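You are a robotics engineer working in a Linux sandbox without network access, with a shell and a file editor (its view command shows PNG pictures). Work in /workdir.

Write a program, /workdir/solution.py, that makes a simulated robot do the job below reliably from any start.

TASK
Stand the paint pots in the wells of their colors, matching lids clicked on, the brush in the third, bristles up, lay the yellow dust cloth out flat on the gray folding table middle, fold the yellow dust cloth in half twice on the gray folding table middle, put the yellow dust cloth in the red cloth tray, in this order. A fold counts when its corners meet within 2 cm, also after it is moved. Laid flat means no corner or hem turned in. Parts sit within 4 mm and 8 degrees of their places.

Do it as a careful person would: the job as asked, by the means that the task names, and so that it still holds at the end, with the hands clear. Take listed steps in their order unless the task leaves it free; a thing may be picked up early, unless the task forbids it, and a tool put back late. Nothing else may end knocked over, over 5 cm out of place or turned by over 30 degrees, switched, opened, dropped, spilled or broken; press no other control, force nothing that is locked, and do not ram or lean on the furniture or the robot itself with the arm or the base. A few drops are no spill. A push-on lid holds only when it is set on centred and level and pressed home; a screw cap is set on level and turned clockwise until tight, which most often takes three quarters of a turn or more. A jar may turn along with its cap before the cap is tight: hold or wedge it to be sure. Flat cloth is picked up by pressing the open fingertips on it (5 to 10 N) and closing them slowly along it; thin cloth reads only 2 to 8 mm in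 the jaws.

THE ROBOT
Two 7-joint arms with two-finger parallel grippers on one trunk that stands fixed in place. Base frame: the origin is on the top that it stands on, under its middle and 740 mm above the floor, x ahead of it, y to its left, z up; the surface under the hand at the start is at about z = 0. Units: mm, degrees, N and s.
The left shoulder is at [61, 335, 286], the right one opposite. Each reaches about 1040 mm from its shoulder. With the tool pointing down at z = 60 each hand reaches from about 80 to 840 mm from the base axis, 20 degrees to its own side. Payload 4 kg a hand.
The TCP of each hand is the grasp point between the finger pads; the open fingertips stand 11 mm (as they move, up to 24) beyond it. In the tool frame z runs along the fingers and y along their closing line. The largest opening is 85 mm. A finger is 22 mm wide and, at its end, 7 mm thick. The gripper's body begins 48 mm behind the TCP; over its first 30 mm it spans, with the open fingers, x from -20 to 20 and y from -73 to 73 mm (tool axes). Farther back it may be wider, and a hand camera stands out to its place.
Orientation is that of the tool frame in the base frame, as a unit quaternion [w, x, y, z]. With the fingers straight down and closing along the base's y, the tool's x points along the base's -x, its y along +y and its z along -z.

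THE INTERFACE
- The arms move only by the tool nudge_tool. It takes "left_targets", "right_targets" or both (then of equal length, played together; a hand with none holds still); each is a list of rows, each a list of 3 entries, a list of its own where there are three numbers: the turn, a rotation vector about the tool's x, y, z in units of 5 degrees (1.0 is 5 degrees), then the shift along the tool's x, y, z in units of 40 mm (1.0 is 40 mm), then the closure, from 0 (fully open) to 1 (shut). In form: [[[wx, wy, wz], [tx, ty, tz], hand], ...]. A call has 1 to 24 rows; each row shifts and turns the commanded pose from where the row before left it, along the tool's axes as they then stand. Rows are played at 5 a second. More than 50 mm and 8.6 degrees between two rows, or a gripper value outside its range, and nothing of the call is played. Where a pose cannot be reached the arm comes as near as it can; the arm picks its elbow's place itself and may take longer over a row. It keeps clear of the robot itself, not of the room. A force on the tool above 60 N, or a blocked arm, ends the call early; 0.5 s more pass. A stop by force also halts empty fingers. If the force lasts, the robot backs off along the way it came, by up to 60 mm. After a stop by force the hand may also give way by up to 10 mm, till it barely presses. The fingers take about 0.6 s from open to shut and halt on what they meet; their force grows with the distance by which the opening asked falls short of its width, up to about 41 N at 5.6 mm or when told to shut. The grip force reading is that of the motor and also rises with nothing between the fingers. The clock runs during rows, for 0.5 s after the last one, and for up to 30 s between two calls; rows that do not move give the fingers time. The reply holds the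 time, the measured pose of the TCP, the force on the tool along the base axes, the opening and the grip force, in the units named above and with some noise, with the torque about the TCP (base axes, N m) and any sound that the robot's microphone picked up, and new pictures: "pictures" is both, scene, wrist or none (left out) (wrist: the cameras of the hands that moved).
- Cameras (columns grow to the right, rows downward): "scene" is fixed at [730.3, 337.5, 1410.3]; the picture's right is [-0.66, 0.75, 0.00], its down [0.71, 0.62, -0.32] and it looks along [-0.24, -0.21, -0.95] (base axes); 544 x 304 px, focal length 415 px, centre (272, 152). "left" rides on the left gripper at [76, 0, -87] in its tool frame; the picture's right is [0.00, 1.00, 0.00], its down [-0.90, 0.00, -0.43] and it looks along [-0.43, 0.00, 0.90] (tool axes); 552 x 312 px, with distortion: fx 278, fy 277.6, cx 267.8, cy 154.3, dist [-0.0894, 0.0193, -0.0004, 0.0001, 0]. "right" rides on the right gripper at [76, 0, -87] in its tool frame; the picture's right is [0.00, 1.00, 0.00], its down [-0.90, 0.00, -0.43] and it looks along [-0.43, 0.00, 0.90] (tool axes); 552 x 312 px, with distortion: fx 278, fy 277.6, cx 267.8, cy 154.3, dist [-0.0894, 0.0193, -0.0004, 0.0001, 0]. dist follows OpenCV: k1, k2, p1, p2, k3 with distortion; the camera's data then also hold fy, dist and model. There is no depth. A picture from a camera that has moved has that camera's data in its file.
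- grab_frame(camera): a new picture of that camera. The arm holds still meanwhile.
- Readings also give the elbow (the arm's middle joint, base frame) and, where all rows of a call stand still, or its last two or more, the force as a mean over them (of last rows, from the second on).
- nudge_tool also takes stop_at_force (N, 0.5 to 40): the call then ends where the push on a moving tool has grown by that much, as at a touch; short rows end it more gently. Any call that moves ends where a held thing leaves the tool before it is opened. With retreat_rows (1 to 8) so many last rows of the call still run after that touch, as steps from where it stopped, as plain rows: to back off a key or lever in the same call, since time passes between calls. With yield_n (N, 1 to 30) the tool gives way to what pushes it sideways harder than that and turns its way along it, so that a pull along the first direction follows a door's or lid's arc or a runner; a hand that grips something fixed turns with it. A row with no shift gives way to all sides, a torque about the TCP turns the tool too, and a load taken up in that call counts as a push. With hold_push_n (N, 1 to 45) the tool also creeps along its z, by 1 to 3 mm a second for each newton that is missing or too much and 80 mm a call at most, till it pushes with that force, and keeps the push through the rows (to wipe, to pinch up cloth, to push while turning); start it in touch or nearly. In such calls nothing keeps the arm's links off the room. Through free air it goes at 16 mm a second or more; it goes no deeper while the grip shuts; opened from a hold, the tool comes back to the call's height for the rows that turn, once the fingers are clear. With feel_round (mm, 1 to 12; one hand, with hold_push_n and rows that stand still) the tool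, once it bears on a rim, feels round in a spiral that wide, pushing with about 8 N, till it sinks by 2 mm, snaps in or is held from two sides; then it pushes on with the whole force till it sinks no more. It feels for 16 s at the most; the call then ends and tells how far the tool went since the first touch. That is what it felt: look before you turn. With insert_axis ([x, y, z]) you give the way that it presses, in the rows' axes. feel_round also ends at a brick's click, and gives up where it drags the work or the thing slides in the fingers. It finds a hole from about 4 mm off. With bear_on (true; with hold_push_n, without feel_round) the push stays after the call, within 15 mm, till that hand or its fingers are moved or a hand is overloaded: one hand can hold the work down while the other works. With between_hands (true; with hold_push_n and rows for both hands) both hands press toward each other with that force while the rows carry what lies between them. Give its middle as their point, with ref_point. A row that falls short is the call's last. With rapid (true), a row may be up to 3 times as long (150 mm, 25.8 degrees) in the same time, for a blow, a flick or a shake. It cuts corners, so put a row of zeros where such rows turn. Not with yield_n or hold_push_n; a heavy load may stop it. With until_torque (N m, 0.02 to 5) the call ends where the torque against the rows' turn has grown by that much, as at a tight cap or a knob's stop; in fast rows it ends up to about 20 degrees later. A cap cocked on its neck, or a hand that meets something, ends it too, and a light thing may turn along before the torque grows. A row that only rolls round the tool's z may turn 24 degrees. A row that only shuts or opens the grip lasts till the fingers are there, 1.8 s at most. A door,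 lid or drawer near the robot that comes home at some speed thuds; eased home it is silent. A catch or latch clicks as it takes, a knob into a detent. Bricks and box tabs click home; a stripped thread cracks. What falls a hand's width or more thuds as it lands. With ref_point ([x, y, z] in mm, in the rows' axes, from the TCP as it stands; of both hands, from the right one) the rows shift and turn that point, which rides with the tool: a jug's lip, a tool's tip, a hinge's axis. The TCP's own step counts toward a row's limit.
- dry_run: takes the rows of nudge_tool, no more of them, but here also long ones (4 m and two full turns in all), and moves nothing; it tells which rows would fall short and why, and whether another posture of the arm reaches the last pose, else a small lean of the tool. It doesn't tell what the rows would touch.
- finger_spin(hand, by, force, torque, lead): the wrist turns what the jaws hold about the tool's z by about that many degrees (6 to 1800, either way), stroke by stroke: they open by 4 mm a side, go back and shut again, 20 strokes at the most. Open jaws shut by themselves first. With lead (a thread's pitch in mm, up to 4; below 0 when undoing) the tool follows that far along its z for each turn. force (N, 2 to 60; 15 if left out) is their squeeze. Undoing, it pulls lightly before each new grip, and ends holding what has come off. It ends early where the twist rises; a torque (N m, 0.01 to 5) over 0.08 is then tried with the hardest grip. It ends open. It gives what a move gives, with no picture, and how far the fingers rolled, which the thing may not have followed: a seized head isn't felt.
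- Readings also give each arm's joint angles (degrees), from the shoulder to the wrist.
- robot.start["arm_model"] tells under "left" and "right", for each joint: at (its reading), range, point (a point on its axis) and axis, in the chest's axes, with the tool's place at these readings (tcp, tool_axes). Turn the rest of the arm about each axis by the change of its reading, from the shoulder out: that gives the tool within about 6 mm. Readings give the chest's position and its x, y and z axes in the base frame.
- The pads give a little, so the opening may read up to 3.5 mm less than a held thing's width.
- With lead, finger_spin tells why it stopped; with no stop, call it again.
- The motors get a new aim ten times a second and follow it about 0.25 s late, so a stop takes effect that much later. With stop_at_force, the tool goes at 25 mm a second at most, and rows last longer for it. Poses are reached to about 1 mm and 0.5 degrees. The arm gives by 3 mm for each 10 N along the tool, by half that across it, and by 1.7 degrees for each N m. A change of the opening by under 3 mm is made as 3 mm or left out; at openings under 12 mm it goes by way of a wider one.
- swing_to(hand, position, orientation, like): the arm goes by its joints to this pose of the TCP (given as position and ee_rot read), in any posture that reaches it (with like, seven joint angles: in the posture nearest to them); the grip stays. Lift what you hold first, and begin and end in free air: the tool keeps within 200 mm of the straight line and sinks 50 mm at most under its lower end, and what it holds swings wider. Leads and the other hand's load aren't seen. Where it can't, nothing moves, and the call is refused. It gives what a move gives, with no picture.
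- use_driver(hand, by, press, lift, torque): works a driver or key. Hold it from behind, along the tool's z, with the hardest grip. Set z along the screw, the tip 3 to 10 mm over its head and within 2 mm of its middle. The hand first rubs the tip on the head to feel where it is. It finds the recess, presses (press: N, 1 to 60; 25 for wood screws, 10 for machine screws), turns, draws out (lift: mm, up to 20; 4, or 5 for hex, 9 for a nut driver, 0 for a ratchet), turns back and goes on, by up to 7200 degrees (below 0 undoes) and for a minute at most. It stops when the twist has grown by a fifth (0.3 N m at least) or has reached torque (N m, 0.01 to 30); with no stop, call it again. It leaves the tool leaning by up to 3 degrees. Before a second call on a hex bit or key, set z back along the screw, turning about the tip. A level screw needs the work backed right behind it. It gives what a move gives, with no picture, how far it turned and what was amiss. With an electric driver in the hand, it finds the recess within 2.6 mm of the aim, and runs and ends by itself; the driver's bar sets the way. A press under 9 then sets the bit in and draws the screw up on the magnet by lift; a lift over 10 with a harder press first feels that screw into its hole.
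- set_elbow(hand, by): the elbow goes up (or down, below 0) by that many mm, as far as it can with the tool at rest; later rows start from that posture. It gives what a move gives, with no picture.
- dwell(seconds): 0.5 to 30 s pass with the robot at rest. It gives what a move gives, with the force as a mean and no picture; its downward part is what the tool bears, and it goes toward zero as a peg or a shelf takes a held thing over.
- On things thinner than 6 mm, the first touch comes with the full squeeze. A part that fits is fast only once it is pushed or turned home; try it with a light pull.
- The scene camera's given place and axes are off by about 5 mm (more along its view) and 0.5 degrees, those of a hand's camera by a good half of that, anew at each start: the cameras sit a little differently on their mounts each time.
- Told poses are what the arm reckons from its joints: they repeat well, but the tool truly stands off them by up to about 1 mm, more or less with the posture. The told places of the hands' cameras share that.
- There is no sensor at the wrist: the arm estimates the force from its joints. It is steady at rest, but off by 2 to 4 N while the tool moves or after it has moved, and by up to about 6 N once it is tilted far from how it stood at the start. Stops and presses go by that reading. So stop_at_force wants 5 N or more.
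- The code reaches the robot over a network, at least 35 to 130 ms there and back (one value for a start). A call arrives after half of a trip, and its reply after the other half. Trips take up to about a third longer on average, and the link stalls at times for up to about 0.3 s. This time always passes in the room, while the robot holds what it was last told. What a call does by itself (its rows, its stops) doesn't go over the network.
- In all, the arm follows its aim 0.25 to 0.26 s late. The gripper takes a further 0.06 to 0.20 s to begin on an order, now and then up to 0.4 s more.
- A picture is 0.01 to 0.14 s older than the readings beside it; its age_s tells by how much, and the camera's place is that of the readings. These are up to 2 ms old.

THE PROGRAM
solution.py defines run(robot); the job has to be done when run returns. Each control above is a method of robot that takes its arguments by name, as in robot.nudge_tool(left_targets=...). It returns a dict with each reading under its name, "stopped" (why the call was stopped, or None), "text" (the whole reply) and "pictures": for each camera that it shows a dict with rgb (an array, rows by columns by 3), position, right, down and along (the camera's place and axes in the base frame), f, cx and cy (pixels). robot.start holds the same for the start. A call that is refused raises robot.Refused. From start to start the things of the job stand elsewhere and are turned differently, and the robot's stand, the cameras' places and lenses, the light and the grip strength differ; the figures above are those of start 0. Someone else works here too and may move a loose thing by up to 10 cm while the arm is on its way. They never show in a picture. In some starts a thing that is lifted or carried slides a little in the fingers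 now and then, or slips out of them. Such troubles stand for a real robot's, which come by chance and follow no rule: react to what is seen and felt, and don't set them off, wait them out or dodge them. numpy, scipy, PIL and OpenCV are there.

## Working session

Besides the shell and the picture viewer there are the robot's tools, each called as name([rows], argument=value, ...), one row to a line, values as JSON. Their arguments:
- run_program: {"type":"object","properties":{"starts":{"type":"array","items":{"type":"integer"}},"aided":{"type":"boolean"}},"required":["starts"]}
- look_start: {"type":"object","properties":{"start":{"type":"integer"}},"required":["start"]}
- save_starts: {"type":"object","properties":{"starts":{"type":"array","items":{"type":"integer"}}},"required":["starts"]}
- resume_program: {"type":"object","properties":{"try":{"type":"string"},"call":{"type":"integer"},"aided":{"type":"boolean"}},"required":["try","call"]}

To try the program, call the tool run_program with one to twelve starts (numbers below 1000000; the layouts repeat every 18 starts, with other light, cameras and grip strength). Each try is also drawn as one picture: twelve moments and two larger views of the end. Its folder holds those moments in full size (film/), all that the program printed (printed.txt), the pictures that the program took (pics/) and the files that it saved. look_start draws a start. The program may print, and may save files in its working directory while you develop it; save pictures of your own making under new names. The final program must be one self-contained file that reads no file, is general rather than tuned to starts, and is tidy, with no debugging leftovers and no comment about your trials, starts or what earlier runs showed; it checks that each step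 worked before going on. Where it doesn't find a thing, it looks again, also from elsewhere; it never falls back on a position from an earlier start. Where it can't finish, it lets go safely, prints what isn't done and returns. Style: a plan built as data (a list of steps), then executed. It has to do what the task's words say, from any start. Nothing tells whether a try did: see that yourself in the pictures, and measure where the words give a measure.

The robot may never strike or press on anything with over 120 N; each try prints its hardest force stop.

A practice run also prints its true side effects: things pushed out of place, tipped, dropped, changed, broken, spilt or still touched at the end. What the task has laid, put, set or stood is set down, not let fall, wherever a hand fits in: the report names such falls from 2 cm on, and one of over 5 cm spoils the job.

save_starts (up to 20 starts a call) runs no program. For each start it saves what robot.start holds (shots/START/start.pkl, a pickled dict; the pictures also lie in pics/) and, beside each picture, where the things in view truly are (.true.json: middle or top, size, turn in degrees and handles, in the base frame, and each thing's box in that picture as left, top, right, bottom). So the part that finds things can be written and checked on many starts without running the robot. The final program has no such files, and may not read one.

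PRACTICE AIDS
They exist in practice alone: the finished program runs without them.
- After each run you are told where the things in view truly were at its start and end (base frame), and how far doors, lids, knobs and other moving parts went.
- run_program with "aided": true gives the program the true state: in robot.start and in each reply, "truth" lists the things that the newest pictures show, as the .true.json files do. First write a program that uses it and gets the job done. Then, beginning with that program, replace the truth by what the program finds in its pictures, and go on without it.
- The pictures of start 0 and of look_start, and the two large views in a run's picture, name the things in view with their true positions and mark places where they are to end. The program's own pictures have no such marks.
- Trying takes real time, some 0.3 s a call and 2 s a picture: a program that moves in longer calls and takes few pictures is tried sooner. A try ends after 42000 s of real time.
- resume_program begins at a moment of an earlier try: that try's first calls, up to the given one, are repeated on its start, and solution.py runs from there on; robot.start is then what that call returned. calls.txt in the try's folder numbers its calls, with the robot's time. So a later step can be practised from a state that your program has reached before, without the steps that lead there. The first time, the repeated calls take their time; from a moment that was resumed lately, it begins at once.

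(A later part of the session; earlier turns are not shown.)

run_program(starts=[12,28,48,46,84,64,120,138,156,174,192,210], aided=true)

```text
start 12: the program ran to its end; ended at 153 s after 67 calls; force stops 0; side effects: none; picture: runs/012_start12/film.png
truly, at the start (base frame, mm): cream paint pot middle [630.0, 234.0, 25.0], turned -31.0 degrees; green paint pot middle [548.0, 400.0, 25.0], turned 113.0 degrees; stubby touch-up brush middle [502.0, 121.0, 46.0], turned -142.0 degrees; cream pot lid middle [675.0, 363.0, 7.0], turned 12.0 degrees; green pot lid middle [458.0, 334.0, 7.0], turned 153.0 degrees; yellow dust cloth middle [278.0, 47.0, 18.0], its own corners [[327.0, 94.0, 1.0], [197.0, 115.0, 1.0], [180.0, -45.0, 2.0], [403.0, -5.0, 1.0]], 34% lying open; gray folding table middle top [250.0, 100.0, 0.0], turned -180.0 degrees; red cloth tray inside top [587.0, -51.0, 4.0], turned -162.0 degrees; red cloth tray middle [587.0, -51.0, 15.0], turned -162.0 degrees; pot holder middle [650.0, 134.0, 11.0], turned -180.0 degrees
truly, at the end (base frame, mm): cream paint pot middle [630.0, 234.0, 25.0], turned -31.0 degrees; green paint pot middle [548.0, 400.0, 25.0], turned 113.0 degrees; stubby touch-up brush middle [502.0, 121.0, 46.0], turned -142.0 degrees; cream pot lid middle [675.0, 363.0, 7.0], turned 12.0 degrees; green pot lid middle [458.0, 334.0, 7.0], turned 153.0 degrees; yellow dust cloth middle [587.0, -56.0, 9.0], its own corners [[527.0, -142.0, 5.0], [546.0, -145.0, 6.0], [555.0, -147.0, 5.0], [510.0, -105.0, 5.0]], 28% lying open; gray folding table middle top [250.0, 100.0, 0.0], turned -180.0 degrees; red cloth tray inside top [587.0, -51.0, 4.0], turned -162.0 degrees; red cloth tray middle [587.0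, -51.0, 15.0], turned -162.0 degrees; pot holder middle [650.0, 134.0, 11.0], turned -180.0 degrees

start 28: the program ran to its end; ended at 133 s after 70 calls; force stops 0; side effects: none; picture: runs/012_start28/film.png
truly, at the start (base frame, mm): cream paint pot middle [742.0, 256.0, 25.0], turned 121.0 degrees; green paint pot middle [640.0, 369.0, 25.0], turned 179.0 degrees; stubby touch-up brush middle [531.0, 38.0, 46.0], turned 158.0 degrees; cream pot lid middle [381.0, 368.0, 7.0], turned -70.0 degrees; green pot lid middle [498.0, 163.0, 7.0], turned -157.0 degrees; yellow dust cloth middle [259.0, 56.0, 22.0], its own corners [[262.0, 132.0, 1.0], [138.0, 107.0, 14.0], [199.0, -33.0, 1.0], [410.0, 22.0, 1.0]], 32% lying open; red cloth tray inside top [580.0, -134.0, 4.0], turned -176.0 degrees; red cloth tray middle [580.0, -134.0, 15.0], turned -176.0 degrees; pot holder middle [650.0, 134.0, 11.0], turned 180.0 degrees
truly, at the end (base frame, mm): cream paint pot middle [742.0, 256.0, 25.0], turned 121.0 degrees; green paint pot middle [640.0, 369.0, 25.0], turned 179.0 degrees; stubby touch-up brush middle [531.0, 38.0, 46.0], turned 158.0 degrees; cream pot lid middle [381.0, 368.0, 7.0], turned -70.0 degrees; green pot lid middle [498.0, 163.0, 7.0], turned -157.0 degrees; yellow dust cloth middle [581.0, -132.0, 9.0], its own corners [[514.0, -219.0, 17.0], [535.0, -208.0, 7.0], [504.0, -212.0, 9.0], [589.0, -42.0, 8.0]], 27% lying open; gray folding table middle top [250.0, 100.0, 0.0], turned 180.0 degrees; red cloth tray inside top [580.0, -134.0, 4.0], turned -176.0 degrees; red cloth tray middle [580.0, -134.0, 15.0], turned -176.0 degrees; pot holder middle [650.0, 134.0, 11.0], turned 180.0 degrees; shop rag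 middle [523.0, -552.0, 143.0], its own corners [[420.0, -485.0, 143.0], [426.0, -623.0, 143.0], [623.0, -615.0, 143.0], [617.0, -478.0, 145.0]], 100% lying open

start 48: the program ran to its end; ended at 145 s after 70 calls; force stops 0; side effects: none; picture: runs/012_start48/film.png
truly, at the start (base frame, mm): cream paint pot middle [631.0, 234.0, 25.0], turned -31.0 degrees; green paint pot middle [548.0, 400.0, 25.0], turned 113.0 degrees; stubby touch-up brush middle [502.0, 121.0, 46.0], turned -142.0 degrees; cream pot lid middle [675.0, 363.0, 7.0], turned 12.0 degrees; green pot lid middle [458.0, 334.0, 7.0], turned 153.0 degrees; yellow dust cloth middle [278.0, 47.0, 18.0], its own corners [[327.0, 94.0, 1.0], [197.0, 115.0, 1.0], [180.0, -45.0, 2.0], [403.0, -5.0, 1.0]], 34% lying open; red cloth tray inside top [587.0, -51.0, 4.0], turned -162.0 degrees; red cloth tray middle [587.0, -51.0, 15.0], turned -162.0 degrees; pot holder middle [650.0, 134.0, 11.0], turned 180.0 degrees
truly, at the end (base frame, mm): cream paint pot middle [631.0, 234.0, 25.0], turned -31.0 degrees; green paint pot middle [548.0, 400.0, 25.0], turned 113.0 degrees; stubby touch-up brush middle [502.0, 121.0, 46.0], turned -142.0 degrees; cream pot lid middle [675.0, 363.0, 7.0], turned 12.0 degrees; green pot lid middle [458.0, 334.0, 7.0], turned 153.0 degrees; yellow dust cloth middle [574.0, -44.0, 17.0], its own corners [[501.0, -60.0, 18.0], [524.0, -116.0, 5.0], [515.0, -113.0, 5.0], [591.0, -31.0, 31.0]], 20% lying open; gray folding table middle top [250.0, 100.0, 0.0], turned 180.0 degrees; red cloth tray inside top [587.0, -51.0, 4.0], turned -162.0 degrees; red cloth tray middle [587.0, -51.0, 15.0], turned -162.0 degrees; pot holder middle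 [650.0, 134.0, 11.0], turned 180.0 degrees

start 46: the program ran to its end; ended at 125 s after 61 calls; force stops 0; side effects: none; picture: runs/012_start46/film.png
truly, at the start (base frame, mm): cream paint pot middle [742.0, 256.0, 25.0], turned 121.0 degrees; green paint pot middle [640.0, 369.0, 25.0], turned 179.0 degrees; stubby touch-up brush middle [531.0, 38.0, 46.0], turned 158.0 degrees; cream pot lid middle [381.0, 368.0, 7.0], turned -70.0 degrees; green pot lid middle [498.0, 163.0, 7.0], turned -157.0 degrees; yellow dust cloth middle [259.0, 56.0, 22.0], its own corners [[262.0, 132.0, 1.0], [138.0, 107.0, 14.0], [199.0, -33.0, 1.0], [410.0, 22.0, 1.0]], 32% lying open; red cloth tray inside top [580.0, -134.0, 4.0], turned -176.0 degrees; red cloth tray middle [580.0, -134.0, 15.0], turned -176.0 degrees; pot holder middle [650.0, 134.0, 11.0], turned 180.0 degrees
truly, at the end (base frame, mm): cream paint pot middle [742.0, 256.0, 25.0], turned 121.0 degrees; green paint pot middle [640.0, 369.0, 25.0], turned 179.0 degrees; stubby touch-up brush middle [531.0, 38.0, 46.0], turned 158.0 degrees; cream pot lid middle [381.0, 368.0, 7.0], turned -70.0 degrees; green pot lid middle [498.0, 163.0, 7.0], turned -157.0 degrees; yellow dust cloth middle [593.0, -155.0, 12.0], its own corners [[548.0, -232.0, 40.0], [556.0, -231.0, 40.0], [568.0, -229.0, 31.0], [523.0, -219.0, 6.0]], 26% lying open; gray folding table middle top [250.0, 100.0, 0.0], turned 180.0 degrees; red cloth tray inside top [580.0, -134.0, 4.0], turned -176.0 degrees; red cloth tray middle [580.0, -134.0, 15.0], turned -176.0 degrees; pot holder middle [650.0, 134.0, 11.0], turned 180.0 degrees

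start 84: the program ran to its end; ended at 129 s after 60 calls; force stops 0; side effects: none; picture: runs/012_start84/film.png
truly, at the start (base frame, mm): cream paint pot middle [631.0, 234.0, 25.0], turned -31.0 degrees; green paint pot middle [548.0, 400.0, 25.0], turned 113.0 degrees; stubby touch-up brush middle [502.0, 121.0, 46.0], turned -142.0 degrees; cream pot lid middle [675.0, 363.0, 7.0], turned 12.0 degrees; green pot lid middle [458.0, 334.0, 7.0], turned 153.0 degrees; yellow dust cloth middle [278.0, 47.0, 18.0], its own corners [[327.0, 94.0, 1.0], [197.0, 115.0, 1.0], [180.0, -45.0, 2.0], [403.0, -5.0, 1.0]], 34% lying open; gray folding table middle top [250.0, 100.0, 0.0], turned 180.0 degrees; red cloth tray inside top [587.0, -51.0, 4.0], turned -162.0 degrees; red cloth tray middle [587.0, -51.0, 15.0], turned -162.0 degrees; pot holder middle [650.0, 134.0, 11.0], turned 180.0 degrees
truly, at the end (base frame, mm): cream paint pot middle [631.0, 234.0, 25.0], turned -31.0 degrees; green paint pot middle [548.0, 400.0, 25.0], turned 113.0 degrees; cream pot lid middle [675.0, 363.0, 7.0], turned 12.0 degrees; green pot lid middle [458.0, 334.0, 7.0], turned 153.0 degrees; yellow dust cloth middle [589.0, -51.0, 13.0], its own corners [[543.0, -126.0, 11.0], [572.0, -140.0, 17.0], [561.0, -136.0, 7.0], [523.0, -121.0, 5.0]], 27% lying open; gray folding table middle top [250.0, 100.0, 0.0], turned 180.0 degrees; red cloth tray inside top [587.0, -51.0, 4.0], turned -162.0 degrees; red cloth tray middle [587.0, -51.0, 15.0], turned -162.0 degrees; pot holder middle [650.0, 134.0, 11.0], turned 180.0 degrees
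truly, parts that move: glue gun trigger slides from 0 (shut) to 12 (open) mm: -0 at the start, -0 to -0 on the way, -0 at the end

start 64: the program ran to its end; ended at 129 s after 61 calls; force stops 0; side effects: none; picture: runs/012_start64/film.png
truly, at the start (base frame, mm): cream paint pot middle [742.0, 256.0, 25.0], turned 121.0 degrees; green paint pot middle [640.0, 369.0, 25.0], turned 179.0 degrees; stubby touch-up brush middle [531.0, 38.0, 46.0], turned 158.0 degrees; cream pot lid middle [381.0, 368.0, 7.0], turned -70.0 degrees; green pot lid middle [498.0, 163.0, 7.0], turned -157.0 degrees; yellow dust cloth middle [259.0, 56.0, 22.0], its own corners [[262.0, 132.0, 1.0], [138.0, 107.0, 14.0], [199.0, -33.0, 1.0], [410.0, 22.0, 1.0]], 32% lying open; gray folding table middle top [250.0, 100.0, 0.0], turned 180.0 degrees; red cloth tray inside top [580.0, -134.0, 4.0], turned -176.0 degrees; red cloth tray middle [580.0, -134.0, 15.0], turned -176.0 degrees; pot holder middle [650.0, 134.0, 11.0], turned 180.0 degrees
truly, at the end (base frame, mm): cream paint pot middle [742.0, 256.0, 25.0], turned 121.0 degrees; green paint pot middle [640.0, 369.0, 25.0], turned 179.0 degrees; stubby touch-up brush middle [531.0, 38.0, 46.0], turned 158.0 degrees; cream pot lid middle [381.0, 368.0, 7.0], turned -70.0 degrees; green pot lid middle [498.0, 163.0, 7.0], turned -157.0 degrees; yellow dust cloth middle [573.0, -139.0, 16.0], its own corners [[595.0, -225.0, 58.0], [480.0, -167.0, 14.0], [469.0, -104.0, 10.0], [532.0, -216.0, 16.0]], 30% lying open; gray folding table middle top [250.0, 100.0, 0.0], turned 180.0 degrees; red cloth tray inside top [580.0, -134.0, 4.0], turned -176.0 degrees; red cloth tray middle [580.0, -134.0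, 15.0], turned -176.0 degrees; pot holder middle [650.0, 134.0, 11.0], turned 180.0 degrees

start 120: the program ran to its end; ended at 144 s after 68 calls; force stops 0; side effects: none; picture: runs/012_start120/film.png
truly, at the start (base frame, mm): cream paint pot middle [631.0, 234.0, 25.0], turned -31.0 degrees; green paint pot middle [548.0, 400.0, 25.0], turned 113.0 degrees; stubby touch-up brush middle [502.0, 121.0, 46.0], turned -142.0 degrees; cream pot lid middle [675.0, 363.0, 7.0], turned 12.0 degrees; green pot lid middle [458.0, 334.0, 7.0], turned 153.0 degrees; yellow dust cloth middle [278.0, 47.0, 18.0], its own corners [[327.0, 94.0, 1.0], [197.0, 115.0, 1.0], [180.0, -45.0, 2.0], [403.0, -5.0, 1.0]], 34% lying open; red cloth tray inside top [587.0, -51.0, 4.0], turned -162.0 degrees; red cloth tray middle [587.0, -51.0, 15.0], turned -162.0 degrees; pot holder middle [650.0, 134.0, 11.0], turned 180.0 degrees
truly, at the end (base frame, mm): cream paint pot middle [631.0, 234.0, 25.0], turned -31.0 degrees; green paint pot middle [548.0, 400.0, 25.0], turned 113.0 degrees; stubby touch-up brush middle [502.0, 121.0, 46.0], turned -142.0 degrees; cream pot lid middle [675.0, 363.0, 7.0], turned 12.0 degrees; green pot lid middle [458.0, 334.0, 7.0], turned 153.0 degrees; yellow dust cloth middle [584.0, -67.0, 11.0], its own corners [[524.0, -151.0, 7.0], [522.0, -149.0, 5.0], [536.0, -135.0, 5.0], [503.0, -104.0, 6.0]], 26% lying open; gray folding table middle top [250.0, 100.0, 0.0], turned 180.0 degrees; red cloth tray inside top [587.0, -51.0, 4.0], turned -162.0 degrees; red cloth tray middle [587.0, -51.0, 15.0], turned -162.0 degrees; pot holder middle [650.0, 134.0, 11.0], turned 180.0 degrees

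start 138: the program ran to its end; ended at 149 s after 70 calls; force stops 0; side effects: none; picture: runs/012_start138/film.png
truly, at the start (base frame, mm): cream paint pot middle [631.0, 234.0, 25.0], turned -31.0 degrees; green paint pot middle [548.0, 400.0, 25.0], turned 113.0 degrees; stubby touch-up brush middle [502.0, 121.0, 46.0], turned -142.0 degrees; cream pot lid middle [675.0, 363.0, 7.0], turned 12.0 degrees; green pot lid middle [458.0, 334.0, 7.0], turned 153.0 degrees; yellow dust cloth middle [278.0, 47.0, 18.0], its own corners [[327.0, 94.0, 1.0], [197.0, 115.0, 1.0], [180.0, -45.0, 2.0], [403.0, -5.0, 1.0]], 34% lying open; gray folding table middle top [250.0, 100.0, 0.0], turned 180.0 degrees; red cloth tray inside top [587.0, -51.0, 4.0], turned -162.0 degrees; red cloth tray middle [587.0, -51.0, 15.0], turned -162.0 degrees; pot holder middle [650.0, 134.0, 11.0], turned 180.0 degrees
truly, at the end (base frame, mm): cream paint pot middle [631.0, 234.0, 25.0], turned -31.0 degrees; green paint pot middle [548.0, 400.0, 25.0], turned 113.0 degrees; stubby touch-up brush middle [502.0, 121.0, 46.0], turned -142.0 degrees; cream pot lid middle [675.0, 363.0, 7.0], turned 12.0 degrees; green pot lid middle [458.0, 334.0, 7.0], turned 153.0 degrees; yellow dust cloth middle [582.0, -60.0, 12.0], its own corners [[523.0, -155.0, 14.0], [529.0, -148.0, 8.0], [530.0, -158.0, 5.0], [592.0, 37.0, 11.0]], 29% lying open; gray folding table middle top [250.0, 100.0, 0.0], turned 180.0 degrees; red cloth tray inside top [587.0, -51.0, 4.0], turned -162.0 degrees; red cloth tray middle [587.0, -51.0, 15.0], turned -162.0 degrees; pot holder middle [650.0, 134.0, 11.0], turned 180.0 degrees
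truly, parts that move: glue gun trigger slides from 0 (shut) to 12 (open) mm: -0 at the start, -0 to -0 on the way, -0 at the end

start 156: the program ran to its end; ended at 141 s after 68 calls; force stops 0; side effects: none; picture: runs/012_start156/film.png
truly, at the start (base frame, mm): cream paint pot middle [631.0, 234.0, 25.0], turned -31.0 degrees; green paint pot middle [548.0, 400.0, 25.0], turned 113.0 degrees; stubby touch-up brush middle [502.0, 121.0, 46.0], turned -142.0 degrees; cream pot lid middle [675.0, 363.0, 7.0], turned 12.0 degrees; green pot lid middle [458.0, 334.0, 7.0], turned 153.0 degrees; yellow dust cloth middle [278.0, 47.0, 18.0], its own corners [[327.0, 94.0, 1.0], [197.0, 115.0, 1.0], [180.0, -45.0, 2.0], [403.0, -5.0, 1.0]], 34% lying open; red cloth tray inside top [587.0, -51.0, 4.0], turned -162.0 degrees; red cloth tray middle [587.0, -51.0, 15.0], turned -162.0 degrees; pot holder middle [650.0, 134.0, 11.0], turned 180.0 degrees
truly, at the end (base frame, mm): cream paint pot middle [631.0, 234.0, 25.0], turned -31.0 degrees; green paint pot middle [548.0, 400.0, 25.0], turned 113.0 degrees; cream pot lid middle [675.0, 363.0, 7.0], turned 12.0 degrees; green pot lid middle [458.0, 334.0, 7.0], turned 153.0 degrees; yellow dust cloth middle [583.0, -58.0, 8.0], its own corners [[536.0, -150.0, 15.0], [532.0, -150.0, 5.0], [514.0, -131.0, 6.0], [526.0, -131.0, 24.0]], 28% lying open; gray folding table middle top [250.0, 100.0, 0.0], turned 180.0 degrees; red cloth tray inside top [587.0, -51.0, 4.0], turned -162.0 degrees; red cloth tray middle [587.0, -51.0, 15.0], turned -162.0 degrees; pot holder middle [650.0, 134.0, 11.0], turned 180.0 degrees
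truly, parts that move: glue gun trigger slides from 0 (shut) to 12 (open) mm: -0 at the start, -0 to -0 on the way, -0 at the end

start 174: the program ran to its end; ended at 133 s after 62 calls; force stops 0; side effects: none; picture: runs/012_start174/film.png
truly, at the start (base frame, mm): cream paint pot middle [630.0, 234.0, 25.0], turned -31.0 degrees; green paint pot middle [548.0, 400.0, 25.0], turned 113.0 degrees; stubby touch-up brush middle [502.0, 121.0, 46.0], turned -142.0 degrees; cream pot lid middle [675.0, 363.0, 7.0], turned 12.0 degrees; green pot lid middle [458.0, 334.0, 7.0], turned 153.0 degrees; yellow dust cloth middle [278.0, 47.0, 18.0], its own corners [[327.0, 94.0, 1.0], [197.0, 115.0, 1.0], [180.0, -45.0, 2.0], [403.0, -5.0, 1.0]], 34% lying open; gray folding table middle top [250.0, 100.0, 0.0], turned -180.0 degrees; red cloth tray inside top [587.0, -51.0, 4.0], turned -162.0 degrees; red cloth tray middle [587.0, -51.0, 15.0], turned -162.0 degrees; pot holder middle [650.0, 134.0, 11.0], turned -180.0 degrees
truly, at the end (base frame, mm): cream paint pot middle [630.0, 234.0, 25.0], turned -31.0 degrees; green paint pot middle [548.0, 400.0, 25.0], turned 113.0 degrees; stubby touch-up brush middle [502.0, 121.0, 46.0], turned -142.0 degrees; cream pot lid middle [675.0, 363.0, 7.0], turned 12.0 degrees; green pot lid middle [458.0, 334.0, 7.0], turned 153.0 degrees; yellow dust cloth middle [583.0, -43.0, 12.0], its own corners [[530.0, -129.0, 11.0], [541.0, -140.0, 5.0], [518.0, -132.0, 10.0], [589.0, 48.0, 5.0]], 27% lying open; gray folding table middle top [250.0, 100.0, 0.0], turned -180.0 degrees; red cloth tray inside top [587.0, -51.0, 4.0], turned -162.0 degrees; red cloth tray middle [587.0, -51.0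, 15.0], turned -162.0 degrees; pot holder middle [650.0, 134.0, 11.0], turned -180.0 degrees

start 192: the program ran to its end; ended at 129 s after 61 calls; force stops 0; side effects: none; picture: runs/012_start192/film.png
truly, at the start (base frame, mm): cream paint pot middle [631.0, 234.0, 25.0], turned -31.0 degrees; green paint pot middle [548.0, 400.0, 25.0], turned 113.0 degrees; stubby touch-up brush middle [502.0, 121.0, 46.0], turned -142.0 degrees; cream pot lid middle [675.0, 363.0, 7.0], turned 12.0 degrees; green pot lid middle [458.0, 334.0, 7.0], turned 153.0 degrees; yellow dust cloth middle [278.0, 47.0, 18.0], its own corners [[327.0, 94.0, 1.0], [197.0, 115.0, 1.0], [180.0, -45.0, 2.0], [403.0, -5.0, 1.0]], 34% lying open; red cloth tray inside top [587.0, -51.0, 4.0], turned -162.0 degrees; red cloth tray middle [587.0, -51.0, 15.0], turned -162.0 degrees; pot holder middle [650.0, 134.0, 11.0], turned 180.0 degrees
truly, at the end (base frame, mm): cream paint pot middle [631.0, 234.0, 25.0], turned -31.0 degrees; green paint pot middle [548.0, 400.0, 25.0], turned 113.0 degrees; cream pot lid middle [675.0, 363.0, 7.0], turned 12.0 degrees; green pot lid middle [458.0, 334.0, 7.0], turned 153.0 degrees; yellow dust cloth middle [589.0, -43.0, 14.0], its own corners [[540.0, -139.0, 15.0], [542.0, -135.0, 5.0], [533.0, -117.0, 5.0], [569.0, 30.0, 23.0]], 25% lying open; gray folding table middle top [250.0, 100.0, 0.0], turned 180.0 degrees; red cloth tray inside top [587.0, -51.0, 4.0], turned -162.0 degrees; red cloth tray middle [587.0, -51.0, 15.0], turned -162.0 degrees; pot holder middle [650.0, 134.0, 11.0], turned 180.0 degrees
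truly, parts that move: glue gun trigger slides from 0 (shut) to 12 (open) mm: -0 at the start, -0 to -0 on the way, -0 at the end

start 210: the program ran to its end; ended at 125 s after 62 calls; force stops 0; side effects: none; picture: runs/012_start210/film.png
truly, at the start (base frame, mm): cream paint pot middle [630.0, 234.0, 25.0], turned -31.0 degrees; green paint pot middle [548.0, 400.0, 25.0], turned 113.0 degrees; stubby touch-up brush middle [502.0, 121.0, 46.0], turned -142.0 degrees; cream pot lid middle [675.0, 363.0, 7.0], turned 12.0 degrees; green pot lid middle [458.0, 334.0, 7.0], turned 153.0 degrees; yellow dust cloth middle [278.0, 47.0, 18.0], its own corners [[327.0, 94.0, 1.0], [197.0, 115.0, 1.0], [180.0, -45.0, 2.0], [403.0, -5.0, 1.0]], 34% lying open; gray folding table middle top [250.0, 100.0, 0.0], turned -180.0 degrees; red cloth tray inside top [587.0, -51.0, 4.0], turned -162.0 degrees; red cloth tray middle [587.0, -51.0, 15.0], turned -162.0 degrees; pot holder middle [650.0, 134.0, 11.0], turned -180.0 degrees
truly, at the end (base frame, mm): cream paint pot middle [630.0, 234.0, 25.0], turned -31.0 degrees; green paint pot middle [548.0, 400.0, 25.0], turned 113.0 degrees; stubby touch-up brush middle [502.0, 121.0, 46.0], turned -142.0 degrees; cream pot lid middle [675.0, 363.0, 7.0], turned 12.0 degrees; green pot lid middle [458.0, 334.0, 7.0], turned 153.0 degrees; yellow dust cloth middle [593.0, -67.0, 13.0], its own corners [[580.0, -155.0, 42.0], [558.0, -160.0, 29.0], [576.0, -139.0, 5.0], [544.0, -146.0, 20.0]], 27% lying open; gray folding table middle top [250.0, 100.0, 0.0], turned -180.0 degrees; red cloth tray inside top [587.0, -51.0, 4.0], turned -162.0 degrees; red cloth tray middle [587.0, -51.0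, 15.0], turned -162.0 degrees; pot holder middle [650.0, 134.0, 11.0], turned -180.0 degrees
```

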